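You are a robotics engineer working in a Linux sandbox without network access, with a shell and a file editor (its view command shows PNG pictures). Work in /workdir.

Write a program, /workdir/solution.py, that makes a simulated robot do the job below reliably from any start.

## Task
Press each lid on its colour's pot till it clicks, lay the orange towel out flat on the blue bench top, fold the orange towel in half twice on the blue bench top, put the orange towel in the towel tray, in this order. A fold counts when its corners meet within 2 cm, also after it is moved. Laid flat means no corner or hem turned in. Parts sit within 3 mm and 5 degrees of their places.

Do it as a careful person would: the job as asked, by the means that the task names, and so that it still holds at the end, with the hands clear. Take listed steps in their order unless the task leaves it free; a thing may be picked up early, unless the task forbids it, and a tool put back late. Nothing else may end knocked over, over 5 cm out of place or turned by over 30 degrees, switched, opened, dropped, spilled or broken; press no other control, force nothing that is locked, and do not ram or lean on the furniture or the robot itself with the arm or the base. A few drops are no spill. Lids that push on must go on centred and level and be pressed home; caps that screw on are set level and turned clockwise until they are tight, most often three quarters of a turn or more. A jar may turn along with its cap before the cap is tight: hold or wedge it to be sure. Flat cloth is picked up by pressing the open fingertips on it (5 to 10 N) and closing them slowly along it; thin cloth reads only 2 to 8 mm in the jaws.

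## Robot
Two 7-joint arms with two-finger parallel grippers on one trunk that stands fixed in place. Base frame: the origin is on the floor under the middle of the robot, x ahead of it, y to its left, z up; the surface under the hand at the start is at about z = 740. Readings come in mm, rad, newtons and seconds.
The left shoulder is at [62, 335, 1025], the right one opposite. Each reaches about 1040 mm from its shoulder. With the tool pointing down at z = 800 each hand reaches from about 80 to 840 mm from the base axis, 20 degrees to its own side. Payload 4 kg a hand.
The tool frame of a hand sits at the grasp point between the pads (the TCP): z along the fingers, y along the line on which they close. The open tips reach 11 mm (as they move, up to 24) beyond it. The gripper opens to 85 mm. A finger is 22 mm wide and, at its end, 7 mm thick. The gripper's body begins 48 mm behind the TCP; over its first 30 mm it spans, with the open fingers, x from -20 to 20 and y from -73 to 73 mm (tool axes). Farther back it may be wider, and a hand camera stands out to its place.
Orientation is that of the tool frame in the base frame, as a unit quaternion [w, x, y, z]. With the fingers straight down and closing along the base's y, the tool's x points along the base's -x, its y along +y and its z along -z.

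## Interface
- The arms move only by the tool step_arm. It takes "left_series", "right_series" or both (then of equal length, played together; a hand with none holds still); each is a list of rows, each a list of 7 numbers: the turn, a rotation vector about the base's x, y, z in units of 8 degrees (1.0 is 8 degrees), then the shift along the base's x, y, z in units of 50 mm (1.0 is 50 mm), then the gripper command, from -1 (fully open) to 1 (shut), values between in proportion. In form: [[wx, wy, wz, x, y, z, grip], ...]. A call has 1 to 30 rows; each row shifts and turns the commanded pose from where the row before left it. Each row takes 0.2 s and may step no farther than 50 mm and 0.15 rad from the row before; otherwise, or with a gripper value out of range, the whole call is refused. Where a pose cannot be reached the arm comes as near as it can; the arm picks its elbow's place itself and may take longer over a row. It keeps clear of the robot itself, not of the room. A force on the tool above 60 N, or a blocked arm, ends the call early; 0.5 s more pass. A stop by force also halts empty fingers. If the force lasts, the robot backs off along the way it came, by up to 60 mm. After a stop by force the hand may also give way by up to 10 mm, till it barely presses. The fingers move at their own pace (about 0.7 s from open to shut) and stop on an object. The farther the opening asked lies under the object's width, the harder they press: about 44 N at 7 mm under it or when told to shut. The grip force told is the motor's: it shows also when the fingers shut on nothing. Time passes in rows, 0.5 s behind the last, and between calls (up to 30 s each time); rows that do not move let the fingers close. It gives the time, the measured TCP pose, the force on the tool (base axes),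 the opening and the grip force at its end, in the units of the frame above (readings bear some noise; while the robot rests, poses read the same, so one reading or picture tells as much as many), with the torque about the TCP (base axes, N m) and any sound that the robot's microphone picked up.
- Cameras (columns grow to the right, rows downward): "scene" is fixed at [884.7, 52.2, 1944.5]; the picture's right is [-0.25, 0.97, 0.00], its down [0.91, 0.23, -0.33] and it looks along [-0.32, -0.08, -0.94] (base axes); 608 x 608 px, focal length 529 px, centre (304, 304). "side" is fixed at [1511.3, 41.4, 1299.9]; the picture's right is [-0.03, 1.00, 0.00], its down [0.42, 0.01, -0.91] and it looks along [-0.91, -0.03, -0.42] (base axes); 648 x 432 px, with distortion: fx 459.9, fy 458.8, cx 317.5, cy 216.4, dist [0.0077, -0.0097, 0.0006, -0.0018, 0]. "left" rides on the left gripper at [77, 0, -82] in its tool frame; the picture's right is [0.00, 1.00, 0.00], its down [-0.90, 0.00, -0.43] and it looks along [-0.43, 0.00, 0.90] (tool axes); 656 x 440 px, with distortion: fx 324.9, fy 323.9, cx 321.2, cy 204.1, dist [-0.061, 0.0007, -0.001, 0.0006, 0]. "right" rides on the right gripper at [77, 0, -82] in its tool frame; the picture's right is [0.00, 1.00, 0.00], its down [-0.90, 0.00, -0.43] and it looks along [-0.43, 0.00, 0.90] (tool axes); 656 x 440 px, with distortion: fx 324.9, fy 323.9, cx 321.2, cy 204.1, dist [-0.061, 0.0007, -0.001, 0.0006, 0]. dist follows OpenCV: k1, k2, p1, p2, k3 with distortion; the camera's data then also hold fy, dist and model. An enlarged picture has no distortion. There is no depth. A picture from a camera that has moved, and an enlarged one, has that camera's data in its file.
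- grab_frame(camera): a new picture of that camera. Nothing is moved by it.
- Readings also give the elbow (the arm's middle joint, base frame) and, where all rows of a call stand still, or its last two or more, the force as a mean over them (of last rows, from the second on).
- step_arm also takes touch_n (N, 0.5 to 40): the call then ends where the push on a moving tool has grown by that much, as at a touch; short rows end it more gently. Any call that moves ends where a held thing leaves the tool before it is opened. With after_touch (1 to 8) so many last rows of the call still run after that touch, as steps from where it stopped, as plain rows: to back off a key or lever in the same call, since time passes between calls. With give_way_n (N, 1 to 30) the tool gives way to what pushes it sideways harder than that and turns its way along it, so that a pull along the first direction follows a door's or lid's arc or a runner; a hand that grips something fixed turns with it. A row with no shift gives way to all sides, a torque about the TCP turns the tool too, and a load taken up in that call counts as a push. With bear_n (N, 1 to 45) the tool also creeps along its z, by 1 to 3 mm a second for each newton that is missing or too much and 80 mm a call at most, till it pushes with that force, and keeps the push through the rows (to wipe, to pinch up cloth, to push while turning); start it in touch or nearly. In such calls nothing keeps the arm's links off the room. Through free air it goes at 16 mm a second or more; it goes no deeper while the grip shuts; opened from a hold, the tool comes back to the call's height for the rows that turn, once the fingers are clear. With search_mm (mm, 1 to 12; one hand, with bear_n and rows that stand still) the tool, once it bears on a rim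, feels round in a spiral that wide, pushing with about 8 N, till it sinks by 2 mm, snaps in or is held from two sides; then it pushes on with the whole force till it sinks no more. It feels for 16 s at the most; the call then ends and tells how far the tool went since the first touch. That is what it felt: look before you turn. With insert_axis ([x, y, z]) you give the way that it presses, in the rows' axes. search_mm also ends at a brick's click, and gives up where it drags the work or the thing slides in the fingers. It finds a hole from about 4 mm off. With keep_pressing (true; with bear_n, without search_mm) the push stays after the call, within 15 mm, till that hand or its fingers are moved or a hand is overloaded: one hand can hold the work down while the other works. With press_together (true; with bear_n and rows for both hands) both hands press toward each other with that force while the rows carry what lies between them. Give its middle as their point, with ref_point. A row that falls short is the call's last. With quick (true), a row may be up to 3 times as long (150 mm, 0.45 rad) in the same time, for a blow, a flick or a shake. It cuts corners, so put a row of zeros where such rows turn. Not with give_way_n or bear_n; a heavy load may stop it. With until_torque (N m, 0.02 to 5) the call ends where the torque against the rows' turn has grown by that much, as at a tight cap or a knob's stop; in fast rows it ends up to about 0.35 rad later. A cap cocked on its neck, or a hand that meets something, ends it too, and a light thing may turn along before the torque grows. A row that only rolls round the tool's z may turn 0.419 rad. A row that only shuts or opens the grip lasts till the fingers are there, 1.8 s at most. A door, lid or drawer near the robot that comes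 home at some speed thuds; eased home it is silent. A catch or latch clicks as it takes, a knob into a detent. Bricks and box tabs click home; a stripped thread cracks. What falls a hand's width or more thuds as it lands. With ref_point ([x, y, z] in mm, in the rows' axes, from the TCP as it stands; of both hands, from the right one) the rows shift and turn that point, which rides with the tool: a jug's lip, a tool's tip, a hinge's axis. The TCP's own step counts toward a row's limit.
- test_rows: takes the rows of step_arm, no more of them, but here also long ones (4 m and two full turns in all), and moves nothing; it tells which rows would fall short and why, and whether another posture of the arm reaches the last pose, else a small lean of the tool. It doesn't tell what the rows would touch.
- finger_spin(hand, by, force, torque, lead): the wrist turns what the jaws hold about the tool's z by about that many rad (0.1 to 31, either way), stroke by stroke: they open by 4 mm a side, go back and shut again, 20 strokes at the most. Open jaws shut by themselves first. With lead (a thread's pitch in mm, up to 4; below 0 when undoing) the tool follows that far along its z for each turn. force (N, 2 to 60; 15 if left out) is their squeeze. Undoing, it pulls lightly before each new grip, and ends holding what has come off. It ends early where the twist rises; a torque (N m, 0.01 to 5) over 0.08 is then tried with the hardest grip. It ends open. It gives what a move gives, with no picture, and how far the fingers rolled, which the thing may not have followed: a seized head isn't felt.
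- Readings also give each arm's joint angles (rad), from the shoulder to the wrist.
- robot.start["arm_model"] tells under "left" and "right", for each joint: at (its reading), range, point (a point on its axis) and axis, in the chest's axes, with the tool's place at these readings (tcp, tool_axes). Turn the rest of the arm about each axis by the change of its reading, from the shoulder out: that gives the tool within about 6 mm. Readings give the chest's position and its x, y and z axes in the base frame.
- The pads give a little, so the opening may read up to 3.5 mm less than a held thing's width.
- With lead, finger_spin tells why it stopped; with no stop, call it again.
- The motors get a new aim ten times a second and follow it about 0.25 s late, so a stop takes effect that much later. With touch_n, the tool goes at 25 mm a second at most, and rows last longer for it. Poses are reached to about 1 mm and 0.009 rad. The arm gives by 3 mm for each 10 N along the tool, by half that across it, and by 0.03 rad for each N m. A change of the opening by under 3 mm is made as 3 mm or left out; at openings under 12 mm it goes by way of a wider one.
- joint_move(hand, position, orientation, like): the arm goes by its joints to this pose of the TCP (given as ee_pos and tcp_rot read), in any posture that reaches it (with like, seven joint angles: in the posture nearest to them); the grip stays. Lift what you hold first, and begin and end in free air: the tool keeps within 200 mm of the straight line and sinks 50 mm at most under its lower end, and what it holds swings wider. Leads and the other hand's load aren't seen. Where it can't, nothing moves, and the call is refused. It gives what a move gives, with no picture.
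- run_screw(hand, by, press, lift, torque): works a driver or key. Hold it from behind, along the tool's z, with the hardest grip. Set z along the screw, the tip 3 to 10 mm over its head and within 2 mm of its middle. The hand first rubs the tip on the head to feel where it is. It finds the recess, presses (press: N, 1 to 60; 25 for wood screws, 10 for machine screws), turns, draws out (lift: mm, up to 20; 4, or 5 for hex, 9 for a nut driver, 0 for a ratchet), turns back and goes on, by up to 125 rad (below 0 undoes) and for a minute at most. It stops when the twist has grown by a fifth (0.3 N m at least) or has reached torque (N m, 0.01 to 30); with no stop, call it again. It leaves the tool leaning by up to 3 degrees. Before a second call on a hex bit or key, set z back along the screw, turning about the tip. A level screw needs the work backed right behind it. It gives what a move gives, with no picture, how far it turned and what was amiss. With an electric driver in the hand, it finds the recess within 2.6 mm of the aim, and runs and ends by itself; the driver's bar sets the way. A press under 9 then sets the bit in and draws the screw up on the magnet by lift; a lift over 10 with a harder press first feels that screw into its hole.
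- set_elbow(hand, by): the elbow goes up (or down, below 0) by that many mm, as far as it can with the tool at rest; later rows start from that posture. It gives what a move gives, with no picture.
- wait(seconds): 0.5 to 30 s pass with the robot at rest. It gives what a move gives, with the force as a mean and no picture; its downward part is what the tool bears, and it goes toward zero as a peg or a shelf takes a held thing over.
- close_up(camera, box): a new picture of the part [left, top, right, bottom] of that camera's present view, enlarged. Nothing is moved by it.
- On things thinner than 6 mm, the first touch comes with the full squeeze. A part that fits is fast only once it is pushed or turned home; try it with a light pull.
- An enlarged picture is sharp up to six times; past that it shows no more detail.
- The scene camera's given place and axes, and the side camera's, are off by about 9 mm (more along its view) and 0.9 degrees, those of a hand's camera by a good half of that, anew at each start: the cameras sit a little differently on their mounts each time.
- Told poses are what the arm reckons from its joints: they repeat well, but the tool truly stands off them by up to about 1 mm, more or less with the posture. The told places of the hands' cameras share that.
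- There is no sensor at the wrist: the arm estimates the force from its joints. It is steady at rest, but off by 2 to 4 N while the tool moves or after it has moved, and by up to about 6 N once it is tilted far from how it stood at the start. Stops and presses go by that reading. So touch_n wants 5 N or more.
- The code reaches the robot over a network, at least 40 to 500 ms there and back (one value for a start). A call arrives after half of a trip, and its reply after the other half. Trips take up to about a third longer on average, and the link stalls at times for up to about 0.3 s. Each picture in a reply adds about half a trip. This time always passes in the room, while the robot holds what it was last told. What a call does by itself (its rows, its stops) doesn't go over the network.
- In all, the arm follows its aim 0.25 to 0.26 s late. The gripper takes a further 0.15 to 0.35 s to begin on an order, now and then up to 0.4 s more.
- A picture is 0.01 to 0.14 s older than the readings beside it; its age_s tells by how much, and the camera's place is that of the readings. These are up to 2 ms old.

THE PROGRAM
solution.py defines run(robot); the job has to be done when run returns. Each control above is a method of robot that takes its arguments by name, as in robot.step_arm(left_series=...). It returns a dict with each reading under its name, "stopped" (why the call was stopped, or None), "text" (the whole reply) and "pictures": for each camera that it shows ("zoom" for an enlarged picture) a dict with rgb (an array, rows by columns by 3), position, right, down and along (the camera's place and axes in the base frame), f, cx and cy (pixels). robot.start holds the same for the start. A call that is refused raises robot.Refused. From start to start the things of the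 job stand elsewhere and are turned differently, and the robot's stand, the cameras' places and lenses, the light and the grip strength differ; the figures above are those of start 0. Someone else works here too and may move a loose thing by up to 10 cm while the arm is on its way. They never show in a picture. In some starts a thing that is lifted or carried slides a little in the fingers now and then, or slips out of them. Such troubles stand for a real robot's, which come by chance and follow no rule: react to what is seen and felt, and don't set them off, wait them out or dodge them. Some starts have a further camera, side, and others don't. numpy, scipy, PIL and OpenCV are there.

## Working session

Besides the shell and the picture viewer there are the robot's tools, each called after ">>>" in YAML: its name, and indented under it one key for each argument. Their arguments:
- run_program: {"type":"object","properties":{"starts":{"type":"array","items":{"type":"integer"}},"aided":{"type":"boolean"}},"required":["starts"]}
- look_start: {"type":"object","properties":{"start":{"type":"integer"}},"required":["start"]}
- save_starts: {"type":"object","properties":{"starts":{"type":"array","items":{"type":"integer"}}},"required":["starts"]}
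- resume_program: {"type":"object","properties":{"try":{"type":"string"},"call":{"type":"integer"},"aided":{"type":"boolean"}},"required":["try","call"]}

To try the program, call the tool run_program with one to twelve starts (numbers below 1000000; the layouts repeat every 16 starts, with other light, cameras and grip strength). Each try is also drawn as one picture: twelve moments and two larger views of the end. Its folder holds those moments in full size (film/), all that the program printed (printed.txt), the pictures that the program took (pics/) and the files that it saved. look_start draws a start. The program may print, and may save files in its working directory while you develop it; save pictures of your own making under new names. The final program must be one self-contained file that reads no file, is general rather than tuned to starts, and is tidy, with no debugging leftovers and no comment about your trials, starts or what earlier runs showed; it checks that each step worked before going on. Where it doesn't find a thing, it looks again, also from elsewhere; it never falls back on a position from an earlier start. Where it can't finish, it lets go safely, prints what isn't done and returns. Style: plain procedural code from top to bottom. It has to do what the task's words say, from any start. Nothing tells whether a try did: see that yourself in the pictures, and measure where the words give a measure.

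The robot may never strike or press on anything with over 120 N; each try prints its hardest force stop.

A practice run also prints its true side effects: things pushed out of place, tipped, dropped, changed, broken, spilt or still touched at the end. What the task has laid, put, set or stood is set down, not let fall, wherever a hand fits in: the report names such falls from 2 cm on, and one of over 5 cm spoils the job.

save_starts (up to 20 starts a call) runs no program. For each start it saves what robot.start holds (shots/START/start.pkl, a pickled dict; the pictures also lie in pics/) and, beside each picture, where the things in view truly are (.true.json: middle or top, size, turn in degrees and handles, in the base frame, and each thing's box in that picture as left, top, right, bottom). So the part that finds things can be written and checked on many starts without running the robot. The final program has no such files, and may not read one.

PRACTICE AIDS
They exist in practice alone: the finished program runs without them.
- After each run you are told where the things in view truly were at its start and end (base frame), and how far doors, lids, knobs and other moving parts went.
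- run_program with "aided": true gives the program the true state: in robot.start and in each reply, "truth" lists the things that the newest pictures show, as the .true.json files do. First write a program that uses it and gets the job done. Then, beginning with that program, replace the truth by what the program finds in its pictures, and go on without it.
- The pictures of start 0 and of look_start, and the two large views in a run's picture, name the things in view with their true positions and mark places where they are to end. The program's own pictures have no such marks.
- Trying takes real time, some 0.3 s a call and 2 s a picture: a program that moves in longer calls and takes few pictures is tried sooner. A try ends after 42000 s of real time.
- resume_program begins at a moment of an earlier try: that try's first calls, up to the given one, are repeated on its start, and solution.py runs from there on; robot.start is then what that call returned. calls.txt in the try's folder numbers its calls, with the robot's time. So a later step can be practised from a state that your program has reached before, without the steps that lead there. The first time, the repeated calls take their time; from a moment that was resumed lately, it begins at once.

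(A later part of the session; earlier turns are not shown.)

>>> run_program:
  starts: [138,139,140,141,143,144,146,150,151,152,153,155]
  aided: true

```text
start 138: the program ran to its end; ended at 598 s after 325 calls; force stops 0; side effects: none; picture: runs/112_start138/film.png
truly, at the start (base frame, mm): red pot lid middle [668.0, -519.0, 746.0], turned -130.0 degrees; yellow pot lid middle [880.0, -292.0, 746.0], turned 36.0 degrees; green pot lid middle [554.0, -595.0, 746.0], turned -128.0 degrees; purple pot lid middle [539.0, -485.0, 746.0], turned 51.0 degrees; orange towel middle [585.0, -89.0, 757.0], its own corners [[602.0, -108.0, 741.0], [659.0, -170.0, 758.0], [666.0, -44.0, 741.0], [489.0, 5.0, 741.0]], 28% lying open; blue bench top top [730.0, -50.0, 740.0], turned -90.0 degrees; tray top [673.0, 253.0, 744.0], turned -90.0 degrees; towel tray middle [673.0, 253.0, 757.0], turned -90.0 degrees
truly, at the end (base frame, mm): red pot lid middle [456.0, -350.0, 783.0], turned -116.0 degrees; yellow pot lid middle [532.0, -350.0, 783.0], turned 29.0 degrees; green pot lid middle [608.0, -350.0, 783.0], turned -101.0 degrees; purple pot lid middle [684.0, -350.0, 783.0], turned 68.0 degrees; orange towel middle [672.0, 260.0, 751.0], its own corners [[580.0, 178.0, 749.0], [578.0, 175.0, 747.0], [574.0, 180.0, 746.0], [581.0, 181.0, 752.0]], 25% lying open; blue bench top top [730.0, -50.0, 740.0], turned -90.0 degrees; tray top [673.0, 253.0, 744.0], turned -90.0 degrees
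The lids are on, and the towel lies folded in the tray.

start 139: the program ran to its end; ended at 716 s after 372 calls; force stops 0; side effects: none; picture: runs/112_start139/film.png
truly, at the start (base frame, mm): red pot lid middle [490.0, -620.0, 746.0], turned 123.0 degrees; yellow pot lid middle [467.0, -480.0, 746.0], turned -156.0 degrees; green pot lid middle [603.0, -478.0, 746.0], turned 152.0 degrees; purple pot lid middle [742.0, -420.0, 746.0], turned 123.0 degrees; orange towel middle [526.0, 40.0, 758.0], its own corners [[538.0, 14.0, 741.0], [595.0, -42.0, 751.0], [594.0, 102.0, 741.0], [411.0, 119.0, 741.0]], 24% lying open; blue bench top top [630.0, -50.0, 740.0], turned -90.0 degrees; tray top [454.0, 350.0, 744.0], turned -84.0 degrees; towel tray middle [454.0, 350.0, 757.0], turned -84.0 degrees
truly, at the end (base frame, mm): red pot lid middle [356.0, -350.0, 783.0], turned 153.0 degrees; yellow pot lid middle [432.0, -350.0, 783.0], turned -138.0 degrees; green pot lid middle [508.0, -350.0, 783.0], turned 163.0 degrees; purple pot lid middle [584.0, -350.0, 783.0], turned 129.0 degrees; orange towel middle [512.0, -16.0, 758.0], its own corners [[392.0, -72.0, 741.0], [553.0, -56.0, 741.0], [490.0, -23.0, 745.0], [389.0, -64.0, 741.0]], 25% lying open; blue bench top top [630.0, -50.0, 740.0], turned -90.0 degrees; tray top [454.0, 350.0, 744.0], turned -84.0 degrees; towel tray middle [454.0, 350.0, 757.0], turned -84.0 degrees
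Stopped, as the towel could not be laid out flat in time. Not done: spreading and folding the towel and putting it in the tray

start 140: the program ran to its end; ended at 837 s after 376 calls; force stops 0; side effects: none; picture: runs/112_start140/film.png
truly, at the start (base frame, mm): red pot lid middle [489.0, -456.0, 746.0], turned -20.0 degrees; yellow pot lid middle [777.0, -409.0, 746.0], turned 74.0 degrees; green pot lid middle [696.0, -499.0, 746.0], turned 34.0 degrees; purple pot lid middle [593.0, -612.0, 746.0], turned -123.0 degrees; orange towel middle [624.0, -56.0, 758.0], its own corners [[622.0, -83.0, 741.0], [691.0, -140.0, 758.0], [723.0, -34.0, 741.0], [560.0, 68.0, 741.0]], 24% lying open; blue bench top top [730.0, -50.0, 740.0], turned -90.0 degrees; tray top [666.0, 261.0, 744.0], turned -96.0 degrees; towel tray middle [666.0, 261.0, 757.0], turned -96.0 degrees
truly, at the end (base frame, mm): red pot lid middle [456.0, -350.0, 783.0], turned -6.0 degrees; yellow pot lid middle [532.0, -350.0, 783.0], turned 76.0 degrees; green pot lid middle [608.0, -350.0, 783.0], turned 48.0 degrees; purple pot lid middle [684.0, -350.0, 783.0], turned -93.0 degrees; orange towel middle [579.0, 15.0, 755.0], its own corners [[508.0, -127.0, 751.0], [625.0, -122.0, 741.0], [545.0, 144.0, 747.0], [537.0, 109.0, 741.0]], 24% lying open; blue bench top top [730.0, -50.0, 740.0], turned -90.0 degrees; tray top [666.0, 261.0, 744.0], turned -96.0 degrees
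Stopped, as the towel could not be laid out flat in time. Not done: spreading and folding the towel and putting it in the tray

start 141: the program ran to its end; ended at 742 s after 359 calls; force stops 0; side effects: none; picture: runs/112_start141/film.png
truly, at the start (base frame, mm): red pot lid middle [519.0, -576.0, 746.0], turned -148.0 degrees; yellow pot lid middle [845.0, -486.0, 746.0], turned 39.0 degrees; green pot lid middle [459.0, -674.0, 746.0], turned 31.0 degrees; purple pot lid middle [602.0, -605.0, 746.0], turned -131.0 degrees; orange towel middle [627.0, -103.0, 758.0], its own corners [[620.0, -126.0, 741.0], [646.0, -210.0, 767.0], [718.0, -147.0, 741.0], [619.0, 33.0, 741.0]], 27% lying open; blue bench top top [730.0, -150.0, 740.0], turned -90.0 degrees; tray top [572.0, 151.0, 744.0], turned -86.0 degrees; towel tray middle [572.0, 151.0, 757.0], turned -86.0 degrees
truly, at the end (base frame, mm): red pot lid middle [456.0, -450.0, 783.0], turned -137.0 degrees; yellow pot lid middle [532.0, -450.0, 783.0], turned 36.0 degrees; green pot lid middle [608.0, -450.0, 783.0], turned 60.0 degrees; purple pot lid middle [684.0, -450.0, 783.0], turned -115.0 degrees; orange towel middle [611.0, -161.0, 757.0], its own corners [[501.0, -192.0, 741.0], [644.0, -158.0, 743.0], [604.0, -150.0, 741.0], [470.0, -203.0, 741.0]], 25% lying open; blue bench top top [730.0, -150.0, 740.0], turned -90.0 degrees; tray top [572.0, 151.0, 744.0], turned -86.0 degrees
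Stopped, as the towel could not be laid out flat in time. Not done: spreading and folding the towel and putting it in the tray

start 143: the program ran to its end; ended at 756 s after 385 calls; force stops 0; side effects: none; picture: runs/112_start143/film.png
truly, at the start (base frame, mm): red pot lid middle [550.0, -444.0, 746.0], turned 176.0 degrees; yellow pot lid middle [780.0, -360.0, 746.0], turned -9.0 degrees; green pot lid middle [621.0, -565.0, 746.0], turned 50.0 degrees; purple pot lid middle [449.0, -507.0, 746.0], turned -26.0 degrees; orange towel middle [552.0, -63.0, 760.0], its own corners [[544.0, -91.0, 741.0], [605.0, -151.0, 746.0], [630.0, -51.0, 741.0], [457.0, 72.0, 741.0]], 28% lying open; blue bench top top [680.0, -50.0, 740.0], turned -90.0 degrees; tray top [598.0, 358.0, 744.0], turned -63.0 degrees; towel tray middle [598.0, 358.0, 757.0], turned -63.0 degrees
truly, at the end (base frame, mm): red pot lid middle [406.0, -350.0, 783.0], turned -174.0 degrees; yellow pot lid middle [482.0, -350.0, 783.0], turned -9.0 degrees; green pot lid middle [558.0, -350.0, 783.0], turned 70.0 degrees; purple pot lid middle [634.0, -350.0, 783.0], turned -3.0 degrees; orange towel middle [559.0, -74.0, 741.0], its own corners [[775.0, -209.0, 757.0], [777.0, 68.0, 741.0], [346.0, 73.0, 741.0], [340.0, -220.0, 742.0]], 100% lying open; blue bench top top [680.0, -50.0, 740.0], turned -90.0 degrees; tray top [598.0, 358.0, 744.0], turned -63.0 degrees; towel tray middle [598.0, 358.0, 757.0], turned -63.0 degrees
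Stopped, as hard stop. Not done: spreading and folding the towel and putting it in the tray

start 144: the program ran to its end; ended at 752 s after 425 calls; force stops 0; side effects: none; picture: runs/112_start144/film.png
truly, at the start (base frame, mm): red pot lid middle [600.0, -494.0, 746.0], turned -144.0 degrees; yellow pot lid middle [489.0, -548.0, 746.0], turned -126.0 degrees; green pot lid middle [332.0, -488.0, 746.0], turned 11.0 degrees; purple pot lid middle [433.0, -651.0, 746.0], turned 5.0 degrees; orange towel middle [563.0, -28.0, 757.0], its own corners [[536.0, -58.0, 741.0], [634.0, -135.0, 743.0], [642.0, -44.0, 741.0], [527.0, 131.0, 741.0]], 31% lying open; blue bench top top [680.0, -100.0, 740.0], turned -90.0 degrees; tray top [636.0, 304.0, 744.0], turned -97.0 degrees; towel tray middle [636.0, 304.0, 757.0], turned -97.0 degrees
truly, at the end (base frame, mm): red pot lid middle [406.0, -400.0, 783.0], turned -138.0 degrees; yellow pot lid middle [482.0, -400.0, 783.0], turned -107.0 degrees; green pot lid middle [558.0, -400.0, 783.0], turned 33.0 degrees; purple pot lid middle [634.0, -400.0, 783.0], turned 39.0 degrees; orange towel middle [473.0, -82.0, 745.0], its own corners [[386.0, -155.0, 744.0], [385.0, -170.0, 743.0], [379.0, -158.0, 741.0], [383.0, -156.0, 754.0]], 25% lying open; blue bench top top [680.0, -100.0, 740.0], turned -90.0 degrees; tray top [636.0, 304.0, 744.0], turned -97.0 degrees; towel tray middle [636.0, 304.0, 757.0], turned -97.0 degrees
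Stopped, as hard stop. Not done: spreading and folding the towel and putting it in the tray

start 146: the program ran to its end; ended at 847 s after 423 calls; force stops 0; side effects: none; picture: runs/112_start146/film.png
truly, at the start (base frame, mm): red pot lid middle [431.0, -436.0, 746.0], turned 5.0 degrees; yellow pot lid middle [819.0, -180.0, 746.0], turned 13.0 degrees; green pot lid middle [610.0, -366.0, 746.0], turned -86.0 degrees; purple pot lid middle [599.0, -488.0, 746.0], turned 81.0 degrees; orange towel middle [607.0, 52.0, 758.0], its own corners [[592.0, 24.0, 741.0], [704.0, -25.0, 754.0], [681.0, 61.0, 744.0], [508.0, 205.0, 741.0]], 30% lying open; blue bench top top [680.0, 50.0, 740.0], turned -90.0 degrees; tray top [601.0, 435.0, 744.0], turned -78.0 degrees; towel tray middle [601.0, 435.0, 757.0], turned -78.0 degrees
truly, at the end (base frame, mm): red pot lid middle [406.0, -250.0, 783.0], turned 39.0 degrees; yellow pot lid middle [482.0, -250.0, 783.0], turned -42.0 degrees; green pot lid middle [558.0, -250.0, 783.0], turned -69.0 degrees; purple pot lid middle [634.0, -250.0, 783.0], turned 105.0 degrees; orange towel middle [547.0, 9.0, 742.0], its own corners [[750.0, 174.0, 741.0], [760.0, -120.0, 741.0], [354.0, -138.0, 764.0], [324.0, 135.0, 745.0]], 96% lying open; blue bench top top [680.0, 50.0, 740.0], turned -90.0 degrees; tray top [601.0, 435.0, 744.0], turned -78.0 degrees; towel tray middle [601.0, 435.0, 757.0], turned -78.0 degrees
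Stopped, as hard stop. Not done: spreading and folding the towel and putting it in the tray

start 150: the program ran to its end; ended at 815 s after 376 calls; force stops 0; side effects: none; picture: runs/112_start150/film.png
truly, at the start (base frame, mm): red pot lid middle [733.0, -423.0, 746.0], turned -67.0 degrees; yellow pot lid middle [546.0, -400.0, 746.0], turned -9.0 degrees; green pot lid middle [559.0, -503.0, 746.0], turned 49.0 degrees; purple pot lid middle [451.0, -428.0, 746.0], turned -126.0 degrees; orange towel middle [578.0, -1.0, 758.0], its own corners [[554.0, -37.0, 741.0], [601.0, -111.0, 757.0], [671.0, 5.0, 741.0], [549.0, 113.0, 741.0]], 24% lying open; blue bench top top [630.0, 0.0, 740.0], turned -90.0 degrees; tray top [552.0, 352.0, 744.0], turned -79.0 degrees; towel tray middle [552.0, 352.0, 757.0], turned -79.0 degrees
truly, at the end (base frame, mm): red pot lid middle [356.0, -300.0, 783.0], turned -53.0 degrees; yellow pot lid middle [432.0, -300.0, 783.0], turned 4.0 degrees; green pot lid middle [508.0, -300.0, 783.0], turned 72.0 degrees; purple pot lid middle [584.0, -300.0, 783.0], turned -109.0 degrees; orange towel middle [581.0, -104.0, 750.0], its own corners [[361.0, -70.0, 748.0], [561.0, -241.0, 742.0], [580.0, -145.0, 743.0], [734.0, 52.0, 747.0]], 54% lying open; blue bench top top [630.0, 0.0, 740.0], turned -90.0 degrees; tray top [552.0, 352.0, 744.0], turned -79.0 degrees; towel tray middle [552.0, 352.0, 757.0], turned -79.0 degrees
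Stopped, as hard stop. Not done: spreading and folding the towel and putting it in the tray

start 151: the program ran to its end; ended at 828 s after 386 calls; force stops 0; side effects: none; picture: runs/112_start151/film.png
truly, at the start (base frame, mm): red pot lid middle [575.0, -395.0, 746.0], turned -95.0 degrees; yellow pot lid middle [826.0, -334.0, 746.0], turned -10.0 degrees; green pot lid middle [630.0, -537.0, 746.0], turned 75.0 degrees; purple pot lid middle [419.0, -382.0, 746.0], turned 176.0 degrees; orange towel middle [576.0, 68.0, 756.0], its own corners [[563.0, 50.0, 741.0], [583.0, -34.0, 753.0], [650.0, 58.0, 741.0], [552.0, 213.0, 741.0]], 28% lying open; blue bench top top [680.0, 0.0, 740.0], turned -90.0 degrees; tray top [626.0, 357.0, 744.0], turned -102.0 degrees; towel tray middle [626.0, 357.0, 757.0], turned -102.0 degrees
truly, at the end (base frame, mm): red pot lid middle [406.0, -300.0, 783.0], turned -82.0 degrees; yellow pot lid middle [482.0, -300.0, 783.0], turned -6.0 degrees; green pot lid middle [558.0, -300.0, 783.0], turned 99.0 degrees; purple pot lid middle [634.0, -300.0, 783.0], turned -172.0 degrees; orange towel middle [504.0, -20.0, 759.0], its own corners [[649.0, -52.0, 741.0], [462.0, -78.0, 748.0], [454.0, -101.0, 747.0], [568.0, -47.0, 762.0]], 24% lying open; blue bench top top [680.0, 0.0, 740.0], turned -90.0 degrees; tray top [626.0, 357.0, 744.0], turned -102.0 degrees; towel tray middle [626.0, 357.0, 757.0], turned -102.0 degrees
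Stopped, as hard stop. Not done: spreading and folding the towel and putting it in the tray

start 152: the program ran to its end; ended at 754 s after 388 calls; force stops 0; side effects: none; picture: runs/112_start152/film.png
truly, at the start (base frame, mm): red pot lid middle [741.0, -435.0, 746.0], turned 127.0 degrees; yellow pot lid middle [644.0, -541.0, 746.0], turned 89.0 degrees; green pot lid middle [291.0, -541.0, 746.0], turned 87.0 degrees; purple pot lid middle [446.0, -523.0, 746.0], turned 172.0 degrees; orange towel middle [520.0, -45.0, 757.0], its own corners [[506.0, -64.0, 741.0], [517.0, -148.0, 755.0], [611.0, -63.0, 741.0], [531.0, 110.0, 741.0]], 26% lying open; blue bench top top [580.0, -100.0, 740.0], turned -90.0 degrees; tray top [529.0, 254.0, 744.0], turned -66.0 degrees; towel tray middle [529.0, 254.0, 757.0], turned -66.0 degrees
truly, at the end (base frame, mm): red pot lid middle [306.0, -400.0, 783.0], turned 121.0 degrees; yellow pot lid middle [382.0, -400.0, 783.0], turned 96.0 degrees; green pot lid middle [458.0, -400.0, 783.0], turned 120.0 degrees; purple pot lid middle [534.0, -400.0, 783.0], turned -169.0 degrees; orange towel middle [425.0, -123.0, 757.0], its own corners [[410.0, -143.0, 765.0], [356.0, -90.0, 742.0], [428.0, -41.0, 741.0], [324.0, -174.0, 741.0]], 22% lying open; blue bench top top [580.0, -100.0, 740.0], turned -90.0 degrees; tray top [529.0, 254.0, 744.0], turned -66.0 degrees; towel tray middle [529.0, 254.0, 757.0], turned -66.0 degrees
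Stopped, as hard stop. Not done: spreading and folding the towel and putting it in the tray

start 153: the program ran to its end; ended at 749 s after 393 calls; force stops 0; side effects: none; picture: runs/112_start153/film.png
truly, at the start (base frame, mm): red pot lid middle [569.0, -550.0, 746.0], turned 15.0 degrees; yellow pot lid middle [754.0, -382.0, 746.0], turned 174.0 degrees; green pot lid middle [707.0, -514.0, 746.0], turned -136.0 degrees; purple pot lid middle [472.0, -515.0, 746.0], turned 153.0 degrees; orange towel middle [623.0, -16.0, 758.0], its own corners [[634.0, -37.0, 741.0], [691.0, -107.0, 758.0], [699.0, -28.0, 741.0], [551.0, 97.0, 741.0]], 29% lying open; blue bench top top [680.0, -100.0, 740.0], turned -90.0 degrees; tray top [592.0, 329.0, 744.0], turned -95.0 degrees
truly, at the end (base frame, mm): red pot lid middle [406.0, -400.0, 783.0], turned 27.0 degrees; yellow pot lid middle [482.0, -400.0, 783.0], turned 169.0 degrees; green pot lid middle [558.0, -400.0, 783.0], turned -131.0 degrees; purple pot lid middle [634.0, -400.0, 783.0], turned 170.0 degrees; orange towel middle [528.0, -204.0, 755.0], its own corners [[484.0, -164.0, 741.0], [614.0, -64.0, 742.0], [506.0, -218.0, 741.0], [503.0, -347.0, 762.0]], 35% lying open; blue bench top top [680.0, -100.0, 740.0], turned -90.0 degrees; tray top [592.0, 329.0, 744.0], turned -95.0 degrees; towel tray middle [592.0, 329.0, 757.0], turned -95.0 degrees
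Stopped, as hard stop. Not done: spreading and folding the towel and putting it in the tray

start 155: the program ran to its end; ended at 743 s after 391 calls; force stops 0; side effects: none; picture: runs/112_start155/film.png
truly, at the start (base frame, mm): red pot lid middle [490.0, -620.0, 746.0], turned 123.0 degrees; yellow pot lid middle [467.0, -480.0, 746.0], turned -156.0 degrees; green pot lid middle [603.0, -478.0, 746.0], turned 152.0 degrees; purple pot lid middle [742.0, -420.0, 746.0], turned 123.0 degrees; orange towel middle [526.0, 40.0, 758.0], its own corners [[538.0, 14.0, 741.0], [595.0, -42.0, 751.0], [594.0, 102.0, 741.0], [411.0, 119.0, 741.0]], 24% lying open; blue bench top top [630.0, -50.0, 740.0], turned -90.0 degrees; tray top [454.0, 350.0, 744.0], turned -85.0 degrees; towel tray middle [454.0, 350.0, 757.0], turned -85.0 degrees
truly, at the end (base frame, mm): red pot lid middle [356.0, -350.0, 783.0], turned 151.0 degrees; yellow pot lid middle [432.0, -350.0, 783.0], turned -139.0 degrees; green pot lid middle [508.0, -350.0, 783.0], turned 165.0 degrees; purple pot lid middle [584.0, -350.0, 783.0], turned 128.0 degrees; orange towel middle [514.0, -114.0, 753.0], its own corners [[417.0, -103.0, 741.0], [603.0, 116.0, 741.0], [466.0, -145.0, 741.0], [464.0, -312.0, 751.0]], 42% lying open; blue bench top top [630.0, -50.0, 740.0], turned -90.0 degrees; tray top [454.0, 350.0, 744.0], turned -85.0 degrees; towel tray middle [454.0, 350.0, 757.0], turned -85.0 degrees
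Stopped, as hard stop. Not done: spreading and folding the towel and putting it in the tray
```

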